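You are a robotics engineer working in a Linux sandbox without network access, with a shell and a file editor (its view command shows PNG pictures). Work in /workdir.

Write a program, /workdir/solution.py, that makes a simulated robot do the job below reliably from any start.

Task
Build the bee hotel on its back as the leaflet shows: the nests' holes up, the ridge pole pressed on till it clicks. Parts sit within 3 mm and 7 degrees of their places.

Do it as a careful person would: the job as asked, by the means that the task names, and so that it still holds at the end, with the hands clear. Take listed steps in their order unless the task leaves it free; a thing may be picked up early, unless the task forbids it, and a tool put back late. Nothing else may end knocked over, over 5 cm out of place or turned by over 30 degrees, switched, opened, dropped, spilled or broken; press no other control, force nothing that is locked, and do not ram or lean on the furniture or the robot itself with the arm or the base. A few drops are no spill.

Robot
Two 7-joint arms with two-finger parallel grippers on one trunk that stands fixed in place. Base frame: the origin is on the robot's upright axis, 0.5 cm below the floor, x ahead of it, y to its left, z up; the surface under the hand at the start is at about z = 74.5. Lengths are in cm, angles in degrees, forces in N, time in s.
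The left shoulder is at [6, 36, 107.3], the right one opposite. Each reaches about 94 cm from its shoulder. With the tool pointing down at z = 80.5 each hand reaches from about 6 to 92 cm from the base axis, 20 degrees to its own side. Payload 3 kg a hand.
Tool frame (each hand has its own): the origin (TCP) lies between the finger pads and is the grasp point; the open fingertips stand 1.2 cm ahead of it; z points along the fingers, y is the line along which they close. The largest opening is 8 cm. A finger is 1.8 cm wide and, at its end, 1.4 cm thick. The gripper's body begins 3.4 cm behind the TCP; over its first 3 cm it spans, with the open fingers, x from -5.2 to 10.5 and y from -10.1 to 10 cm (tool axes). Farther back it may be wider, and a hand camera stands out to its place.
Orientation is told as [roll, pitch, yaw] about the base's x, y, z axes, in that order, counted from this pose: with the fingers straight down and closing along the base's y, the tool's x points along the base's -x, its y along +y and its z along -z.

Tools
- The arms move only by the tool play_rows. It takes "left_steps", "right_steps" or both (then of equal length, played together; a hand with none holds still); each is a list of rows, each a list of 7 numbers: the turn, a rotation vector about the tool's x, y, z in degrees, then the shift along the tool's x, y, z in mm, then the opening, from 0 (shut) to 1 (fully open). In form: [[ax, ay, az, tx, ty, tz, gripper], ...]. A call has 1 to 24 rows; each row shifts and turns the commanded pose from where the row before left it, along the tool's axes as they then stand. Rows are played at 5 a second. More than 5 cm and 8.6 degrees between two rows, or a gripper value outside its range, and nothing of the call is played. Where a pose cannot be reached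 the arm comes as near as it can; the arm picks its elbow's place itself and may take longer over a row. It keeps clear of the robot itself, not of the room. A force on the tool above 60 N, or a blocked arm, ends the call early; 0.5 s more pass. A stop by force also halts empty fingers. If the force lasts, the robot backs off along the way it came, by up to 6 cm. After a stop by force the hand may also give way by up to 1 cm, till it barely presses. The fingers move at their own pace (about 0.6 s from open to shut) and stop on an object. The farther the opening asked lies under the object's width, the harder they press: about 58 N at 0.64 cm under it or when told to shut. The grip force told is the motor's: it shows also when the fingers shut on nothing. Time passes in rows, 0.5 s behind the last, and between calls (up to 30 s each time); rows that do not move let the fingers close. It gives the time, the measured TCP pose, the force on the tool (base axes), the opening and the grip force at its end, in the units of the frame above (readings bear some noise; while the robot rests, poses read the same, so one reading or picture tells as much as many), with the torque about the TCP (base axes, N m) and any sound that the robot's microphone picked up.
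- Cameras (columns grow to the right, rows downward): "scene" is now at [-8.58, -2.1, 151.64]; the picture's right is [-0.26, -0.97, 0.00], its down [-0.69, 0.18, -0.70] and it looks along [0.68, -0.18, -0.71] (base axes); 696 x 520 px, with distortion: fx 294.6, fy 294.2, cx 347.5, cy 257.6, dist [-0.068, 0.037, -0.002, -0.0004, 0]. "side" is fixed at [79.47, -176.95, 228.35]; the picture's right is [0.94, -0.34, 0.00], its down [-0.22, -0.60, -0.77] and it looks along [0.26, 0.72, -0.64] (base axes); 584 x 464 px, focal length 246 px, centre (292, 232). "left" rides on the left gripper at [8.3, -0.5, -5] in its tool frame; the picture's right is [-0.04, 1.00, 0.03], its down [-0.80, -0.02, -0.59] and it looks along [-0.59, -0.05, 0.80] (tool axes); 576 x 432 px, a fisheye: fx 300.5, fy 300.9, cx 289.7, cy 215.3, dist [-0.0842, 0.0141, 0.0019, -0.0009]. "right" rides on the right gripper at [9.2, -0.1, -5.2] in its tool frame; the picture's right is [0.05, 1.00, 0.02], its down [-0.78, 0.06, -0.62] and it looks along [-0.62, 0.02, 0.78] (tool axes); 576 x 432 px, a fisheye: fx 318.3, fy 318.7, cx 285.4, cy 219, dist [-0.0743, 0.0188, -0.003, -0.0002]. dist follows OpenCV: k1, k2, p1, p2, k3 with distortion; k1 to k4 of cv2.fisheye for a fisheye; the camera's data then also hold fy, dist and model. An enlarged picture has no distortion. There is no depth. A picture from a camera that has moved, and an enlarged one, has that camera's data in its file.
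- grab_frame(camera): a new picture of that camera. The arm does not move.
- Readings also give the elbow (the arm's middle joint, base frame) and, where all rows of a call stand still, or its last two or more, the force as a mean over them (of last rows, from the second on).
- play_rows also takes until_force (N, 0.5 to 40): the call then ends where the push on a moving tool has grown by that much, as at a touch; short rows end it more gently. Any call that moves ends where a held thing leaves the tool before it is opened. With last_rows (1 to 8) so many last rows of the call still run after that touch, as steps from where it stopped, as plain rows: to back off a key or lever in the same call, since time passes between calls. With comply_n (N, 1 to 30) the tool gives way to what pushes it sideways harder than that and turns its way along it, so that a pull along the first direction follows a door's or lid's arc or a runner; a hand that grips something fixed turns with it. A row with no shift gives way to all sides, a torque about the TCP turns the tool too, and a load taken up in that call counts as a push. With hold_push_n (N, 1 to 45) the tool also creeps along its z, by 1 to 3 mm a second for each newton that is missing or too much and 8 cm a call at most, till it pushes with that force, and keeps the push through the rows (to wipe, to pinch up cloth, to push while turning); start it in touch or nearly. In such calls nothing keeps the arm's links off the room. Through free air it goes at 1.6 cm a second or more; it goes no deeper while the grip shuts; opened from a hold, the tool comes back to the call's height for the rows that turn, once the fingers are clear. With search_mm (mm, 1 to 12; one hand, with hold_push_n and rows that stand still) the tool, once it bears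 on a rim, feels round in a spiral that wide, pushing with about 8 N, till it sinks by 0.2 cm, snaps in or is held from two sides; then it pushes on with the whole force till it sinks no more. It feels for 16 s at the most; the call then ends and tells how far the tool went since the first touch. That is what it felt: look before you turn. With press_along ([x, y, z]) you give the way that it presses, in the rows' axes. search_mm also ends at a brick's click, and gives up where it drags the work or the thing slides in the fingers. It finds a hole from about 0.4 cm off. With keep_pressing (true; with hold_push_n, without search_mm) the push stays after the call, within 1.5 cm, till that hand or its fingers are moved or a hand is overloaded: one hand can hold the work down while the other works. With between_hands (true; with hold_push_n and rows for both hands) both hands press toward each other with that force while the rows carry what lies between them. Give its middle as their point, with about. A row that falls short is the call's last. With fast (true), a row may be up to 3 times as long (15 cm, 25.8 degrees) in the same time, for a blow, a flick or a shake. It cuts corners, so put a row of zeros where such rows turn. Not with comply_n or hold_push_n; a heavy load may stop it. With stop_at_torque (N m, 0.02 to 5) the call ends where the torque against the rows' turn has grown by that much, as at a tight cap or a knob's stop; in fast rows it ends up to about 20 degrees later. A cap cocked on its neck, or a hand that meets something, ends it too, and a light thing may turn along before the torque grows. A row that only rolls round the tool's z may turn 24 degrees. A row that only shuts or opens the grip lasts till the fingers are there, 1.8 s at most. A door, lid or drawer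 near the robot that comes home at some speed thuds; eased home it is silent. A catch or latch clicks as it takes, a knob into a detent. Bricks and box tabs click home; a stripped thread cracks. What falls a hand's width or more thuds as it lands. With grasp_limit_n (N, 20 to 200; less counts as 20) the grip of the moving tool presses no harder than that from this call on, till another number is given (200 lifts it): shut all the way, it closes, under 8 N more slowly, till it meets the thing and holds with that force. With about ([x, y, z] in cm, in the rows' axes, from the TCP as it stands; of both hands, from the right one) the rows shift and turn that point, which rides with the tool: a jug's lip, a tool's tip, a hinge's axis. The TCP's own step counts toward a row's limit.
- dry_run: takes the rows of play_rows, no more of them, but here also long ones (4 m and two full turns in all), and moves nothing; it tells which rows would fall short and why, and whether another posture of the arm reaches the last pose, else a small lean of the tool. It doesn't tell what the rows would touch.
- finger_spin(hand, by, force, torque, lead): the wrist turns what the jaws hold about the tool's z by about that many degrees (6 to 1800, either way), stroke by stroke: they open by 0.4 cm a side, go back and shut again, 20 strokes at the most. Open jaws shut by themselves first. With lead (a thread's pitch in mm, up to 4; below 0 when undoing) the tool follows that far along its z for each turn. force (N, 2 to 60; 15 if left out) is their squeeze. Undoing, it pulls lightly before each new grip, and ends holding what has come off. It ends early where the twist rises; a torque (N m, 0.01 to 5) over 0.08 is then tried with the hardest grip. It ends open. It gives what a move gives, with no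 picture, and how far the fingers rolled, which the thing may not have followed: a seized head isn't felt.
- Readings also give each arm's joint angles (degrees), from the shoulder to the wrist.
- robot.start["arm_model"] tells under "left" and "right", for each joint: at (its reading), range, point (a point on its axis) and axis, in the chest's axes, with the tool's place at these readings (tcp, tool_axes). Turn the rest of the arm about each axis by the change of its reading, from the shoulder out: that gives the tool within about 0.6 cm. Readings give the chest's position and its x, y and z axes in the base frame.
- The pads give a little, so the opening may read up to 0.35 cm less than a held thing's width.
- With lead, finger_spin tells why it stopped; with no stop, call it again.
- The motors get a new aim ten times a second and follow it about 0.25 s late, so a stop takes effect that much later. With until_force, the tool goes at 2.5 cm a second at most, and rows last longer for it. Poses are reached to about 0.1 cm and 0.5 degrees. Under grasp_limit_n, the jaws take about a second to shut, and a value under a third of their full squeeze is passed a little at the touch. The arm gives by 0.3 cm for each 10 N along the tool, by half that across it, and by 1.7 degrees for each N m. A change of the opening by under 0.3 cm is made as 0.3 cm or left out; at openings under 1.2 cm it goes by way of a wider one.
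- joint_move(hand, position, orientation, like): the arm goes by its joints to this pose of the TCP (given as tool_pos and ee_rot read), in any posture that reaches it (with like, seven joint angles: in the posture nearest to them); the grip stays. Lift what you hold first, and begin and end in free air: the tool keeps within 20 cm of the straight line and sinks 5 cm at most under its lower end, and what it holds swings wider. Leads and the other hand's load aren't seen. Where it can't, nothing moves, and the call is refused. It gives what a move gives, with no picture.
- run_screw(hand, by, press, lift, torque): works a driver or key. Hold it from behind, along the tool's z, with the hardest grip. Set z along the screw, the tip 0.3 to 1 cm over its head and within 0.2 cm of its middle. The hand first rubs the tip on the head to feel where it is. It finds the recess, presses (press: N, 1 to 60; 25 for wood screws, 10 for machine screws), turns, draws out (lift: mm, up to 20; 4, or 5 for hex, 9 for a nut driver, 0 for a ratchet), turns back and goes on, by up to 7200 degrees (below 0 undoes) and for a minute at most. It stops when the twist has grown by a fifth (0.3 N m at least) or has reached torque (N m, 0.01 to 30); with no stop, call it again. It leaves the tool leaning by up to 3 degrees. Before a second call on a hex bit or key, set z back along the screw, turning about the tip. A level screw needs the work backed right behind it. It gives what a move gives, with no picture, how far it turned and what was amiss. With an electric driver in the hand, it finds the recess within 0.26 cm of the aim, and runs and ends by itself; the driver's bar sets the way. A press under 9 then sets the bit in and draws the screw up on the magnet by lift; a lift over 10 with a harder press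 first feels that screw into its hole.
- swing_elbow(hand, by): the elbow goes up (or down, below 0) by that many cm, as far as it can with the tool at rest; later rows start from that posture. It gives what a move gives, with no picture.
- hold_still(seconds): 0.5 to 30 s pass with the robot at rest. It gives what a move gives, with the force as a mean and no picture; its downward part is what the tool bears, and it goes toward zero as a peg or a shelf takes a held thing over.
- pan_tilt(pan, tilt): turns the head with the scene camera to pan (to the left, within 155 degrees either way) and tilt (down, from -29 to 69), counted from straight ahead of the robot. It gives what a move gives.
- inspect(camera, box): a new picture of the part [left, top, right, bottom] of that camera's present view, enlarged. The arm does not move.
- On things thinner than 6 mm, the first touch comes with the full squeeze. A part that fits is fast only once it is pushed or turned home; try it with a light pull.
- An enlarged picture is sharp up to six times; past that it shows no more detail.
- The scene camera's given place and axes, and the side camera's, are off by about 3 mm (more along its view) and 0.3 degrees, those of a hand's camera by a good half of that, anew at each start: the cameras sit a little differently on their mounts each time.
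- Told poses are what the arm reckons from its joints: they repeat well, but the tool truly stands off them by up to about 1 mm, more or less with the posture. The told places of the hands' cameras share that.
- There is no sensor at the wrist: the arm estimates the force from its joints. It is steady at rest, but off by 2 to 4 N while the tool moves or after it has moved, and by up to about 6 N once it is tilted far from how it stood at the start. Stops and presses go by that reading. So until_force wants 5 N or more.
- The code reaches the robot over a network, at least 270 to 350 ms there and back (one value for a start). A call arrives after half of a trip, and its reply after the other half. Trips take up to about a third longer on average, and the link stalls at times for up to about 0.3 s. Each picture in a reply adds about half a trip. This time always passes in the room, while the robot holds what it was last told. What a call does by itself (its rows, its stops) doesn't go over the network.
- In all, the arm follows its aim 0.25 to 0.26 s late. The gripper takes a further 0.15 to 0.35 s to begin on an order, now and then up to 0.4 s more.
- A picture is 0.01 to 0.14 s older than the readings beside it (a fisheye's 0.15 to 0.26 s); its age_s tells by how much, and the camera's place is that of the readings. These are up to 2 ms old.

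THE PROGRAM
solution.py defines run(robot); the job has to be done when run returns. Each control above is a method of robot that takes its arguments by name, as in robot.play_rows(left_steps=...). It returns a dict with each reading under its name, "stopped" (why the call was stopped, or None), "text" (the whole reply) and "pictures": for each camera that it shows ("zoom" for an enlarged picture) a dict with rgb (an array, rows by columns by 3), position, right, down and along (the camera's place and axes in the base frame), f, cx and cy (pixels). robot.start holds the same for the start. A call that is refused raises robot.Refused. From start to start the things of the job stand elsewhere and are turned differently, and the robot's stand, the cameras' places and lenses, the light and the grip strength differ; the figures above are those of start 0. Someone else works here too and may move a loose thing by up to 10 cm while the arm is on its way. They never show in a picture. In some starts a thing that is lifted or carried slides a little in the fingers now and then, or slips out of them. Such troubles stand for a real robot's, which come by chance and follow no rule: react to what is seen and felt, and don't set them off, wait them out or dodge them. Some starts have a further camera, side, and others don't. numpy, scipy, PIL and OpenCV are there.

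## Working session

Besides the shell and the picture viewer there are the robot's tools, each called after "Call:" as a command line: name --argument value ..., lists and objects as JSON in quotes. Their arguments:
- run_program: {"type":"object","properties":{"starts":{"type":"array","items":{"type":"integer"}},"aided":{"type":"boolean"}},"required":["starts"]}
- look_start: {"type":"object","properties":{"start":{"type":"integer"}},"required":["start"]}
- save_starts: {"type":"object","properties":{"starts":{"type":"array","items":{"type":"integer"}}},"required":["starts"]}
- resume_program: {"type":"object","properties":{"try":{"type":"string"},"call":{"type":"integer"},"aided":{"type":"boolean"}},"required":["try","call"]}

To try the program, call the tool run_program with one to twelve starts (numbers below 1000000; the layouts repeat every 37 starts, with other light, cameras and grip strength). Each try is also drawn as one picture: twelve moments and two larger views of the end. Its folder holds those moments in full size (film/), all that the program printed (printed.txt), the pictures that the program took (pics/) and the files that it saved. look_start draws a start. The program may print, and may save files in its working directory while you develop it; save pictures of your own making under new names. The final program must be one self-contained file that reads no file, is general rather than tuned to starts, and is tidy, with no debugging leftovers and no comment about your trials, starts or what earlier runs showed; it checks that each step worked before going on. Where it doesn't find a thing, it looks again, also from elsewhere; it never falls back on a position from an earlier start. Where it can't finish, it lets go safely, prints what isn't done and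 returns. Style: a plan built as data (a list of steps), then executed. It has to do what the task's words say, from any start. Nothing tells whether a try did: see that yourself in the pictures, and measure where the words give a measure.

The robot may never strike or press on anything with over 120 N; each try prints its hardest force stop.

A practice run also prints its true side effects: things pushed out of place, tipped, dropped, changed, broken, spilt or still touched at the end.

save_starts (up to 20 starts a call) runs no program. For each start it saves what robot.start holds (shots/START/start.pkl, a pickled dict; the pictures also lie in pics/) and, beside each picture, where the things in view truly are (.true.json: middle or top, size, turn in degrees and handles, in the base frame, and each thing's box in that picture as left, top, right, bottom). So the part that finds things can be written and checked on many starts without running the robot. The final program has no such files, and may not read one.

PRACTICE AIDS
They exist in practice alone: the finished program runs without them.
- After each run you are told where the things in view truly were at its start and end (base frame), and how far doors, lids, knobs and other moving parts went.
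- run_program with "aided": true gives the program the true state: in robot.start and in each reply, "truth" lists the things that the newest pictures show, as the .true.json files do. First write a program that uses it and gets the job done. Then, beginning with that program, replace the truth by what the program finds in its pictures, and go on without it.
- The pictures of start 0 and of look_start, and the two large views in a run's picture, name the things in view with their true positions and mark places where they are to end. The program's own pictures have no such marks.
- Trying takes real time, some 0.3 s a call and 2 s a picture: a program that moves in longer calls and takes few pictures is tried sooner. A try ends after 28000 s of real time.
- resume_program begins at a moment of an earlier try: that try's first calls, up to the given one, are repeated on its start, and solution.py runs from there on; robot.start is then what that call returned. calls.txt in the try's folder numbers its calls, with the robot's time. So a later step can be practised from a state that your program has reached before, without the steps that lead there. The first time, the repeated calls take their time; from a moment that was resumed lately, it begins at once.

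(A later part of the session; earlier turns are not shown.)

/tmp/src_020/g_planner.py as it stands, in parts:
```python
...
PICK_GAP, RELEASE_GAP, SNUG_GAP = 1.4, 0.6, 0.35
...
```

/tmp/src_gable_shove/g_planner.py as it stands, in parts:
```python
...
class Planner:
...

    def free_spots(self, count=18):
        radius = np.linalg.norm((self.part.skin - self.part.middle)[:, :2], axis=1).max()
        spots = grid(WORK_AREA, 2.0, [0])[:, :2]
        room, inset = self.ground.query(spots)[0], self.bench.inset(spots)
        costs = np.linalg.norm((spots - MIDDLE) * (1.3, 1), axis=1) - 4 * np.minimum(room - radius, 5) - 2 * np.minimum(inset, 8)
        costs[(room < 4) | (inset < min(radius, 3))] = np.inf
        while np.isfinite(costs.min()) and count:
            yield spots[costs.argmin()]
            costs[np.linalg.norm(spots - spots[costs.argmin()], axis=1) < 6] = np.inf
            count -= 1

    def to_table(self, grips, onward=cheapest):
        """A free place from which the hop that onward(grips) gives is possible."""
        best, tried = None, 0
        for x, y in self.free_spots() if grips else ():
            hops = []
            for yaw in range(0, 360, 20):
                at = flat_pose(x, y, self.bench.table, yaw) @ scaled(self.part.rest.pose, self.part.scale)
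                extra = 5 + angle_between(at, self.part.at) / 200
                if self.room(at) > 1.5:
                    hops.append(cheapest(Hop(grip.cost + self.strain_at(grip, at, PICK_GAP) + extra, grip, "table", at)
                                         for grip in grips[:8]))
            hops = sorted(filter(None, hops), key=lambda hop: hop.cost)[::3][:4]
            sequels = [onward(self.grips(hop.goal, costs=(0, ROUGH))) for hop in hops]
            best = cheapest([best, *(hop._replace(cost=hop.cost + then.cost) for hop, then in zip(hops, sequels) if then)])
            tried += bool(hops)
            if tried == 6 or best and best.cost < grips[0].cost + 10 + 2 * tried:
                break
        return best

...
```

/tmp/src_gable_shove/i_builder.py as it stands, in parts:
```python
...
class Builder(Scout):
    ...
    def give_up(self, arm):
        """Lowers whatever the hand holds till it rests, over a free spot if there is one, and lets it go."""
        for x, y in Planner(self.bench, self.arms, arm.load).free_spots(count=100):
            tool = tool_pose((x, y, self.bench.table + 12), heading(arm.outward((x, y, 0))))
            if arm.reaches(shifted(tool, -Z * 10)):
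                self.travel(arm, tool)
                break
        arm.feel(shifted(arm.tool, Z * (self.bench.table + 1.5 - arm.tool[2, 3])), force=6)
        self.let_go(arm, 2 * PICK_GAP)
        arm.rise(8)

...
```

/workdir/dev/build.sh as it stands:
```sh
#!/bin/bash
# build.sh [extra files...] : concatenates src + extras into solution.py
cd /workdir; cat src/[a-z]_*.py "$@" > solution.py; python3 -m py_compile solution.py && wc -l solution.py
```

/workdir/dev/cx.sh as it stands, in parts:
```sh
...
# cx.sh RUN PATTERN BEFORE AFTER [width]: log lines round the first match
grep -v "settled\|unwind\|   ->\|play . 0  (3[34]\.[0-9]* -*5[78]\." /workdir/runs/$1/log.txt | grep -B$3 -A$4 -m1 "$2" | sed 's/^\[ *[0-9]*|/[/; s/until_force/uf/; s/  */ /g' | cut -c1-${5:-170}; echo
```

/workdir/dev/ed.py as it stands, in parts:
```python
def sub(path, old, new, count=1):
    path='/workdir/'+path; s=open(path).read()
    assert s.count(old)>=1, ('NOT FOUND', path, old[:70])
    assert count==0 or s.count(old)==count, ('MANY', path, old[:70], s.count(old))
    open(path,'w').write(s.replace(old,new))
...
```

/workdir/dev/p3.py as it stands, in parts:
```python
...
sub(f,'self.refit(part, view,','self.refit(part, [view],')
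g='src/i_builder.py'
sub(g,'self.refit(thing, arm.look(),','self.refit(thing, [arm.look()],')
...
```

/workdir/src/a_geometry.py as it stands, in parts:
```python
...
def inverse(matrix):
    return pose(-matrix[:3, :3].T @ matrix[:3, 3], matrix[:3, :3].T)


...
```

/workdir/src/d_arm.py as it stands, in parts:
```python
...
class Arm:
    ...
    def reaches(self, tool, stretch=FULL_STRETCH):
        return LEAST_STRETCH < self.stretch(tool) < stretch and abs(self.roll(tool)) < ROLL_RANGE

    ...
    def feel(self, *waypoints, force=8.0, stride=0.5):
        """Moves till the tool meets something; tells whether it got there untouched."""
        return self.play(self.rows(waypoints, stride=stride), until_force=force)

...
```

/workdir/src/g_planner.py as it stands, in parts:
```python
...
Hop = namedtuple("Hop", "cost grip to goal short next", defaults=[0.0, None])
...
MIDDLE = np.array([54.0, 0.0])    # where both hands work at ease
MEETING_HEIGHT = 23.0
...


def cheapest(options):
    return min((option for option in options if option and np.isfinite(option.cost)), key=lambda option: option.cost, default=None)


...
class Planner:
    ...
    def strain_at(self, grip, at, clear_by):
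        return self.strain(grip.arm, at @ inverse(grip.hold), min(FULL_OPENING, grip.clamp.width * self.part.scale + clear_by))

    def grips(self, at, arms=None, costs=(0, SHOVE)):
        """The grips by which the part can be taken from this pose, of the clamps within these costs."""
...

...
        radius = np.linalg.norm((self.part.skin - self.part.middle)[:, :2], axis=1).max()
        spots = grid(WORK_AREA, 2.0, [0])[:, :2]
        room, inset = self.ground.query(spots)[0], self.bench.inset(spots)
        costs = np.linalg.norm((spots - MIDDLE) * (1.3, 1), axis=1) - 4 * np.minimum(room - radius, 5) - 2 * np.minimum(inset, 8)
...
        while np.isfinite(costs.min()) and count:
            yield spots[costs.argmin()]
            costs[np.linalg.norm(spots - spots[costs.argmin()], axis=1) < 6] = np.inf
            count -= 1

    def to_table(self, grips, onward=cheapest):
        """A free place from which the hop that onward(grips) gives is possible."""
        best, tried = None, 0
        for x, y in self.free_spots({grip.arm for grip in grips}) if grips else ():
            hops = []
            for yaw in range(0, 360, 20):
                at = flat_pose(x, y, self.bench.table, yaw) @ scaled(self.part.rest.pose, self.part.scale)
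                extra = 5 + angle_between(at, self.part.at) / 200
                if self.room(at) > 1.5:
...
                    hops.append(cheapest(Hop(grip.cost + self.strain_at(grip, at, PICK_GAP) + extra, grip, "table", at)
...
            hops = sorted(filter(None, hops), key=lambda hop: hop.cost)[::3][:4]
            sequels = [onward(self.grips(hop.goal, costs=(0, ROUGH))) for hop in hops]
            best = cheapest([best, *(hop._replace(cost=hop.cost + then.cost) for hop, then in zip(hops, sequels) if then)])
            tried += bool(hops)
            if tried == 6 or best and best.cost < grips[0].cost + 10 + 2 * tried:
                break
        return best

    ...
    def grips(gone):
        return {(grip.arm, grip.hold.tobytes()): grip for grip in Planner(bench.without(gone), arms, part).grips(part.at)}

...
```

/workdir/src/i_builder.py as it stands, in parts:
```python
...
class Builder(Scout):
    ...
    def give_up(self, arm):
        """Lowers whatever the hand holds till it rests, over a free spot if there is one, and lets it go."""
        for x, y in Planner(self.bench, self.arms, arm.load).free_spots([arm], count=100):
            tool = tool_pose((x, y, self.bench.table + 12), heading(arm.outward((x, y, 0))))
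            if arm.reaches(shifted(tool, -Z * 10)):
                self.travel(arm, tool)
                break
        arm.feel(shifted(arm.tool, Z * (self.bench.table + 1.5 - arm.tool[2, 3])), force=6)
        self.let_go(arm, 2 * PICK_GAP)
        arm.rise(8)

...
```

```bash
cd /workdir/dev; python - <<'EOF'
from ed import *
sub('src/g_planner.py','def free_spots(self, count=18):','def free_spots(self, arms, count=18):')
sub('src/g_planner.py','''        costs[(room < 4) | (inset < min(radius, 3))] = np.inf
''','''        far = np.min([np.linalg.norm(spots - arm.shoulder[:2], axis=1) for arm in arms], axis=0)
        costs[(room < 4) | (inset < min(radius, 3)) | (far > FARTHEST)] = np.inf
''')
sub('src/g_planner.py','''MEETING_HEIGHT = 23.0
''','''MEETING_HEIGHT = 23.0
FARTHEST = 89.0                   # that a hand gets from its shoulder, along the table
''')
sub('src/g_planner.py','self.free_spots() if grips','self.free_spots({grip.arm for grip in grips}) if grips')
sub('src/g_planner.py','''                    hops.append(cheapest(Hop(grip.cost + self.strain_at(grip, at, PICK_GAP) + extra, grip, "table", at)
                                         for grip in grips[:8]))
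''','''                    reaching = (grip for grip in grips[:50] if grip.arm.reaches(at @ inverse(grip.hold)))
                    hops.append(cheapest(Hop(grip.cost + self.strain_at(grip, at, PICK_GAP) + extra, grip, "table", at)
                                         for grip in itertools.islice(reaching, 8)))
''')
sub('src/i_builder.py','.free_spots(count=100)','.free_spots([arm], count=100)')
EOF
python t55.py; cat t49.py
```

```text
033_start373 3 (78.25 34.12 74.48 | yaw 107.3 tilt 0.0)
   table 20.3 [0.   0.   3.35] [ 0.  0. 24.] lean 18 str 68.6 (80.00 8.00 74.40 | yaw 20.0 tilt 0.0) 2s
   seat 6.6 [0.   0.   3.15] [0. 0. 0.] lean 0 str 70.7 (0.00 10.23 1.40 | yaw 0.0 tilt 0.0) 1s
032_start299 3 (78.23 34.12 74.47 | yaw 107.3 tilt 0.0)
   table 18.3 [0.   0.   3.35] [ 0.  0. 24.] lean 18 str 68.5 (56.00 -28.00 74.54 | yaw -40.0 tilt 0.0) 2s
   seat 4.3 [0.   0.   3.15] [0. 0. 0.] lean 0 str 42.5 (0.00 10.23 1.40 | yaw 0.0 tilt 0.0) 2s
032_start297 1 (76.74 22.25 74.08 | yaw 178.2 tilt 0.0)
   table 24.0 [0.9  0.   3.35] [ 0.  0. 12.] lean 41 str 55.0 (62.00 -32.00 74.17 | yaw 120.0 tilt 0.0) 1s
   seat 4.7 [0.   0.   3.15] [0. 0. 0.] lean 0 str 48.0 (0.00 10.23 1.40 | yaw 0.0 tilt 0.0) 2s
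027_start260 1 (77.04 22.30 74.22 | yaw 178.7 tilt 0.0)
   table 23.9 [0.9  0.   3.35] [ 0.  0. 12.] lean 33 str 55.8 (62.00 -32.00 74.15 | yaw 120.0 tilt 0.0) 2s
   seat 4.6 [0.   0.   3.15] [0. 0. 0.] lean 0 str 48.0 (0.00 10.23 1.40 | yaw 0.0 tilt 0.0) 2s
032_start307 11 (89.61 10.36 73.27 | yaw -122.0 tilt 0.0)
   table 27.1 [ 5.7  -1.45  2.2 ] [14.  0.  0.] lean 25 str 70.9 (60.00 -34.00 73.33 | yaw 180.0 tilt 0.0) 1s
   seat 4.4 [0.   0.   3.15] [0. 0. 0.] lean 0 str 46.1 (0.00 10.23 1.40 | yaw 0.0 tilt 0.0) 2s
027_start270 11 (89.98 10.49 73.32 | yaw -122.0 tilt 0.0)
   table 28.4 [ 5.7  -1.45  2.2 ] [ -0.  -0. -45.] lean 33 str 69.3 (62.00 -32.00 73.40 | yaw -160.0 tilt 0.0) 0s
   seat 4.4 [0.   0.   3.15] [0. 0. 0.] lean 0 str 48.2 (0.00 10.23 1.40 | yaw 0.0 tilt 0.0) 1s
032_start356 23 (91.96 12.95 74.61 | yaw -116.3 tilt 0.0)
   table 25.8 [ 5.7  -1.45  2.2 ] [25.  0.  0.] lean 25 str 71.5 (58.00 -32.00 74.56 | yaw -160.0 tilt 0.0) 0s
   seat 4.7 [0.   0.   3.15] [0. 0. 0.] lean 0 str 44.1 (0.00 10.23 1.40 | yaw 0.0 tilt 0.0) 1s
030_start319 23 (92.50 13.28 74.64 | yaw -116.3 tilt 0.0)
   table 27.0 [ 5.7  -1.45  2.2 ] [25.  0.  0.] lean 30 str 71.2 (58.00 -28.00 74.62 | yaw -140.0 tilt 0.0) 0s
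   seat 4.7 [0.   0.   3.15] [0. 0. 0.] lean 0 str 44.5 (0.00 10.23 1.40 | yaw 0.0 tilt 0.0) 1s
026_start257 35 (87.93 7.75 74.02 | yaw 3.1 tilt 0.0)
   table 23.6 [0.   0.   3.35] [ -0.  -0. -12.] lean 33 str 70.1 (80.00 -12.00 74.00 | yaw -20.0 tilt 0.0) 1s
   seat 4.9 [0.   0.   3.15] [0. 0. 0.] lean 0 str 69.5 (0.00 10.23 1.40 | yaw 0.0 tilt 0.0) 1s
022_start225 3 (78.71 34.26 74.42 | yaw 107.7 tilt 0.0)
   table 22.4 [0.   0.   3.35] [ 0.  0. 24.] lean 18 str 69.0 (64.00 -26.00 74.53 | yaw -60.0 tilt 0.0) 1s
   seat 4.9 [0.   0.   3.15] [0. 0. 0.] lean 0 str 50.6 (0.00 10.23 1.40 | yaw 0.0 tilt 0.0) 2s
# planner stress test over all layouts with jittered parts: t49.py PARITY
from lib import *
from t8 import simulate
import re
latest={}
for f in sorted(glob.glob('/workdir/runs/L/*/bench.pkl'))+sorted(glob.glob('/workdir/runs/0[23]*/bench.pkl')):
    if re.search(r'/0(29|31|24)_',f): continue
    latest[int(re.search(r'(\d+)/bench',f)[1])%37]=f
rng=np.random.default_rng(int(sys.argv[1]))
for lay in ([int(a) for a in sys.argv[2:]] or sorted(latest)[int(sys.argv[1])::2]):
    st,fx=pickle.load(open(latest[lay],'rb')); B=loadbench(st); arms=[OffArm('left'),OffArm('right')]
    if any(p.seat is not None for p in B.parts): print(lay,'skip',latest[lay]); continue
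    t0=time.time(); d=plan_drag(B,arms,PLAN); msg=''
    if d:
        msg='%s %.0f %s %s'%((d.way[-1]-B.shell.at)[:2,3],turn_between(B.shell.at,d.way[-1])[2],'PUSH'*int(d.grip.cost>=SHOVE),[p.kind[:4] for p in d.in_the_way])
        for p in d.in_the_way:
            h=Planner(B,arms,p,d.swept).aside()
            if h: p.at=h.goal
            else: msg+=' STUCK'
        B.shift_shell(d.way[-1])
    print('L%d'%lay,'%.0fs'%(time.time()-t0),msg,'|',simulate(B.imagined(),False),flush=True)
    for k in range(3):
        C=B.imagined()
        for p in C.parts:
            if not p.rack: p.at=nudge(np.r_[rng.normal(0,.3,2),0,0,0,rng.normal(0,3)],pose(p.middle))@p.at
        for a in arms: a.shoulder[2]=107.3+(k-1)
        r=simulate(C,False)
        if 'FAIL' in r or '~' in r or '>s' in r: print('     ',r,flush=True)
```

```bash
cd /workdir; python dev/mkresume.py 033_start373 104 13 1
```

```text
2280 solution.py
call 409 928.5 s grab_frame
```

Call:
resume_program --try "033_start373" --call 409

```text
start 373: the program ran to its end; ended at 1007 s after 36 calls; force stops 0; side effects: none; picture: runs/035_start373/film.png
truly, at the start (base frame, cm): bee hotel shell middle [78.1, -9.4, 77.6], turned 180.0 degrees; slotted divider middle [61.7, 15.1, 77.7], turned 82.0 degrees; slotted divider middle [57.5, 15.6, 77.7], turned 82.0 degrees; slotted divider middle [53.3, 16.2, 77.7], turned 82.0 degrees; slotted divider middle [65.8, 14.5, 77.7], turned 82.0 degrees; drilled log middle [60.7, -17.5, 77.9], turned -1.0 degrees; cane bundle middle [63.1, -30.0, 77.9], turned 145.0 degrees; drilled log middle [53.2, -17.6, 77.9], turned -82.0 degrees; cane bundle middle [57.2, -35.0, 77.9], turned -127.0 degrees; slotted nest block middle [66.0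, -39.6, 77.9], turned -42.0 degrees; cane bundle middle [86.3, -28.5, 77.9], turned -115.0 degrees; drilled log middle [57.4, -44.8, 77.9], turned -8.0 degrees; cane bundle middle [72.6, -26.1, 77.9], turned 49.0 degrees; drilled log middle [77.5, -47.0, 77.9], turned 78.0 degrees; gable block middle [78.4, 34.3, 76.8], turned 108.0 degrees; roof board middle [64.9, 35.0, 79.3], turned 101.0 degrees
truly, at the end (base frame, cm): bee hotel shell middle [63.0, -7.5, 77.6], turned 120.0 degrees; slotted divider middle [64.0, -6.9, 78.3], turned 120.0 degrees; slotted divider middle [68.3, -4.4, 78.3], turned 120.0 degrees; slotted divider middle [67.4, -7.8, 78.3], turned 30.0 degrees; slotted divider middle [64.9, -3.5, 78.3], turned 30.0 degrees; drilled log middle [73.0, -7.6, 79.4], turned -91.0 degrees; cane bundle middle [62.0, -8.1, 79.4], turned 18.0 degrees; drilled log middle [68.0, 1.1, 79.4], turned 3.0 degrees; cane bundle middle [70.6, -3.1, 79.4], turned -53.0 degrees; slotted nest block middle [66.2, -5.6, 79.4], turned -60.0 degrees; cane bundle middle [68.7, -10.0, 79.4], turned -151.0 degrees; drilled log middle [59.3, -3.8, 79.4], turned 60.0 degrees; cane bundle middle [63.6, -1.2, 79.4], turned 119.0 degrees; drilled log middle [64.2, -12.6, 79.4], turned 178.0 degrees; gable block middle [57.0, -11.0, 78.3], turned 120.0 degrees; roof board middle [64.9, 35.0, 79.3], turned 101.0 degrees
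The bee hotel is built.
```

```bash
cd /workdir && grep -v "settled\|unwind\|   ->" runs/035_start373/log.txt | sed 's/^\[ *[0-9]*|/[/; s/until_force/uf/; s/  */ /g' | cut -c1-150 | head -18;  python dev/mkresume.py 032_start297 101 13 1
```

```text
[ 0] STEP [0] gable block
[ 0] hop [78.25 34.12 76.79] ('table', 'left', 'cost 20.6 short 0.00', 'pitch 18', '(80.00 8.00 74.40|yaw 0.0 tilt 0.0)')
[ 941] refit gable block v2 [-0.01 0.22 -0.08] [-0. 0. 0.1] [0.96 0.98 1. ] 204
[ 945] play l 12 {'uf': 8.0} (78.26 34.31 78.90|yaw -48.7 tilt 18.0) F [ 0.8 1. -0.2] open 6.99 
[ 948] play l 0 (78.26 34.33 78.82|yaw -48.8 tilt 18.1) F [1.7 1.9 1.5] open 4.25 
[ 949] refit gable block v3 [-0.19 0.19 0.04] [0. 0.1 0.1] [0.93 0.95 0.91] 154
[ 949] hop [78.04 34.53 79.25] ('table', 'left', 'cost 12.0 short 0.00', 'pitch 18', '(80.00 8.00 74.40|yaw 40.0 tilt 0.0)')
[ 957] refit gable block v4 [-0.01 -0. -0.05] [ 0. 0.1 -0. ] [0.93 0.96 0.89] 153
[ 962] play l 9 {'uf': 6} (79.89 7.87 78.84|yaw -140.2 tilt 18.0) F [1.5 2.3 2.5] open 4.25 
[ 962] let go at (4.99 -19.08 -0.08|yaw -79.9 tilt 0.2) F [1.5 2.3 2.5]
[ 964] play l 0 (79.79 7.88 78.63|yaw -140.2 tilt 18.0) F [2.2 1. 1.4] open 5.74 
[ 966] hop [80.06 8.05 76.74] ('seat', 'left', 'cost 6.6 short 1.75', 'pitch 0', '(0.00 10.23 1.40|yaw 0.0 tilt 0.0)')
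[ 969] refit gable block v5 [-0.05 0.01 0.01] [ 0. -0. 0.1] [0.94 0.96 1. ] 189
[ 974] play l 12 {'uf': 8.0} (80.01 8.02 78.87|yaw -139.8 tilt 0.1) F [1.7 1.1 0.4] open 5.74 
[ 976] play l 0 (80.01 8.02 78.88|yaw -139.8 tilt 0.1) F [1.8 1. 0.7] open 4.25 
[ 978] hop [79.98 7.99 79.17] ('seat', 'left', 'cost 4.3 short 1.75', 'pitch 0', '(0.00 10.23 1.40|yaw 0.0 tilt 0.0)')
[ 984] refit hotel v6 [0.03 0.03 0.01] [ 0. 0. -0.1] [0.76 0.97 0.6 ] 269
[ 984] refit gable block v6 [-0.03 -0.03 0.03] [-0. -0.1 0.2] [0.91 0.97 0.97] 190
2280 solution.py
call 381 849.0 s grab_frame
```

Call:
resume_program --try "032_start297" --call 381

```text
start 297: the program ran to its end; ended at 958 s after 46 calls; force stops 0; side effects: none; picture: runs/036_start297/film.png
truly, at the start (base frame, cm): bee hotel shell middle [74.9, -11.2, 77.1], turned -112.0 degrees; slotted divider middle [79.3, 9.2, 77.2], turned -91.0 degrees; slotted divider middle [71.4, 9.3, 77.2], turned 89.0 degrees; slotted divider middle [75.3, 9.2, 77.2], turned 89.0 degrees; slotted divider middle [67.4, 9.3, 77.2], turned -91.0 degrees; drilled log middle [78.0, -56.5, 77.4], turned 58.0 degrees; cane bundle middle [56.1, -3.3, 77.4], turned 41.0 degrees; drilled log middle [63.9, -40.1, 77.4], turned 165.0 degrees; cane bundle middle [76.1, -31.8, 77.4], turned -40.0 degrees; slotted nest block middle [86.1, -50.5, 77.4], turned 129.0 degrees; cane bundle middle [66.7, -30.7, 77.4], turned -143.0 degrees; drilled log middle [82.2, -38.3, 77.4], turned -90.0 degrees; cane bundle middle [61.4, -32.3, 77.4], turned -30.0 degrees; drilled log middle [57.4, -21.9, 77.4], turned -94.0 degrees; gable block middle [77.1, 22.2, 76.4], turned 179.0 degrees; roof board middle [77.3, 31.2, 78.7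], turned 101.0 degrees
truly, at the end (base frame, cm): bee hotel shell middle [63.7, -11.5, 77.1], turned -83.0 degrees; slotted divider middle [57.9, -12.2, 77.8], turned -83.0 degrees; slotted divider middle [59.9, -9.5, 77.8], turned 7.0 degrees; slotted divider middle [60.5, -14.2, 77.8], turned -173.0 degrees; drilled log middle [64.4, -6.7, 78.8], turned 4.0 degrees; cane bundle middle [55.6, -12.5, 78.8], turned -88.0 degrees; drilled log middle [56.1, -17.2, 78.8], turned 99.0 degrees; cane bundle middle [59.6, -7.2, 78.8], turned -97.0 degrees; slotted nest block middle [60.3, -11.9, 78.8], turned 97.0 degrees; cane bundle middle [60.8, -16.7, 78.8], turned -126.0 degrees; drilled log middle [65.4, -16.1, 78.8], turned -51.0 degrees; cane bundle middle [64.9, -11.3, 78.8], turned -141.0 degrees; drilled log middle [55.1, -7.6, 78.8], turned -83.0 degrees; gable block middle [70.2, -10.7, 77.8], turned -83.0 degrees; roof board middle [77.3, 31.2, 78.7], turned 101.0 degrees; roof board middle [82.2, 32.2, 78.7], turned 101.0 degrees
The bee hotel is built.
```

```bash
cd /workdir && grep -v "settled\|unwind\|   ->" runs/036_start297/log.txt | sed 's/^\[ *[0-9]*|/[/; s/until_force/uf/; s/  */ /g' | cut -c1-150 | head -16; cd dev; (timeout 560 python t49.py 0 > /tmp/a0.txt 2>&1 & timeout 560 python t49.py 1 > /tmp/a1.txt 2>&1; wait); grep -c "^L" /tmp/a[01].txt; grep -h -B1 "FAIL\|STUCK\|Error" /tmp/a[01].txt | cut -c1-220
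```

```text
[ 0] STEP [0] gable block
[ 0] hop [76.74 22.25 76.26] ('table', 'left', 'cost 23.9 short 0.00', 'pitch 41', '(62.00 -32.00 74.17|yaw 120.0 tilt 0.0)')
[ 861] play r 0 (34.00 -58.02 113.19|yaw 0.0 tilt 0.3) F [-1. -0.2 -0.2] open 4.56 
[ 870] refit gable block v2 [ 0.31 -0.08 0.11] [0. 0. 0.3] [0.99 0.95 0.98] 150
[ 874] play l 11 {'uf': 8.0} (76.15 22.18 78.22|yaw -169.3 tilt 41.0) F [-2.5 -1.2 1.4] open 6.17 
[ 876] play l 0 (76.13 22.19 78.22|yaw -169.3 tilt 40.9) F [-3.5 -1.5 0.6] open 4.03 
[ 878] refit gable block v3 [-0.07 -0.08 -0. ] [ 0. 0.1 -0.1] [0.95 0.94 0.81] 118
[ 878] hop [76.95 22.25 78.88] ('table', 'left', 'cost 12.0 short 0.00', 'pitch 41', '(62.00 -32.00 74.17|yaw 140.0 tilt 0.0)')
[ 888] refit gable block v4 [ 0.01 -0. 0. ] [ 0. 0. -0.2] [0.94 0.91 0.81] 118
[ 893] play l 9 {'uf': 6} (61.44 -31.44 78.23|yaw 140.1 tilt 41.1) F [-3.6 0.5 3.6] open 4.01 
[ 893] let go at (20.25 -0.54 0.09|yaw -136.3 tilt 0.1) F [-3.6 0.5 3.6]
[ 894] play l 0 (61.39 -31.45 78.05|yaw 139.7 tilt 41.1) F [-2.4 1. 1.5] open 5.52 
[ 897] hop [ 62.02 -32.02 76.38] ('seat', 'right', 'cost 4.3 short 1.75', 'pitch -0', '(0.00 10.23 1.40|yaw 0.0 tilt 0.0)')
[ 912] play l 0 (33.97 57.99 113.22|yaw -0.1 tilt 0.2) F [-1.1 -0.8 0.1] open 5.52 
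[ 916] refit gable block v5 [-0.03 -0.02 -0.07] [ 0. 0. -0.3] [0.92 0.98 1. ] 188
[ 920] play r 12 {'uf': 8.0} (62.03 -32.09 78.46|yaw -40.3 tilt 0.1) F [-0.6 -0.7 -1.8] open 5.46 
/tmp/a0.txt:3
/tmp/a1.txt:2
```

```bash
cd /workdir && dev/build.sh dev/hooks.py && cp -r src /tmp/src_037; cut -c1-200 /tmp/a0.txt | head -5
```

```text
2268 solution.py
L0 43s  | ga>t10 gaR4 ri>h3
L2 146s [-8.  0.] 0  ['dril'] | caR5 ga>t13 gaR4 ri>t14~ ri>h1
      caR5 ga>t12 gaR4 ri>t14~ ri>h1
      caR5 ga>t12 gaR4 ri>t14~ ri>h1
      caR5 ga>t13 gaR4 ri>t15~ ri>h1
```

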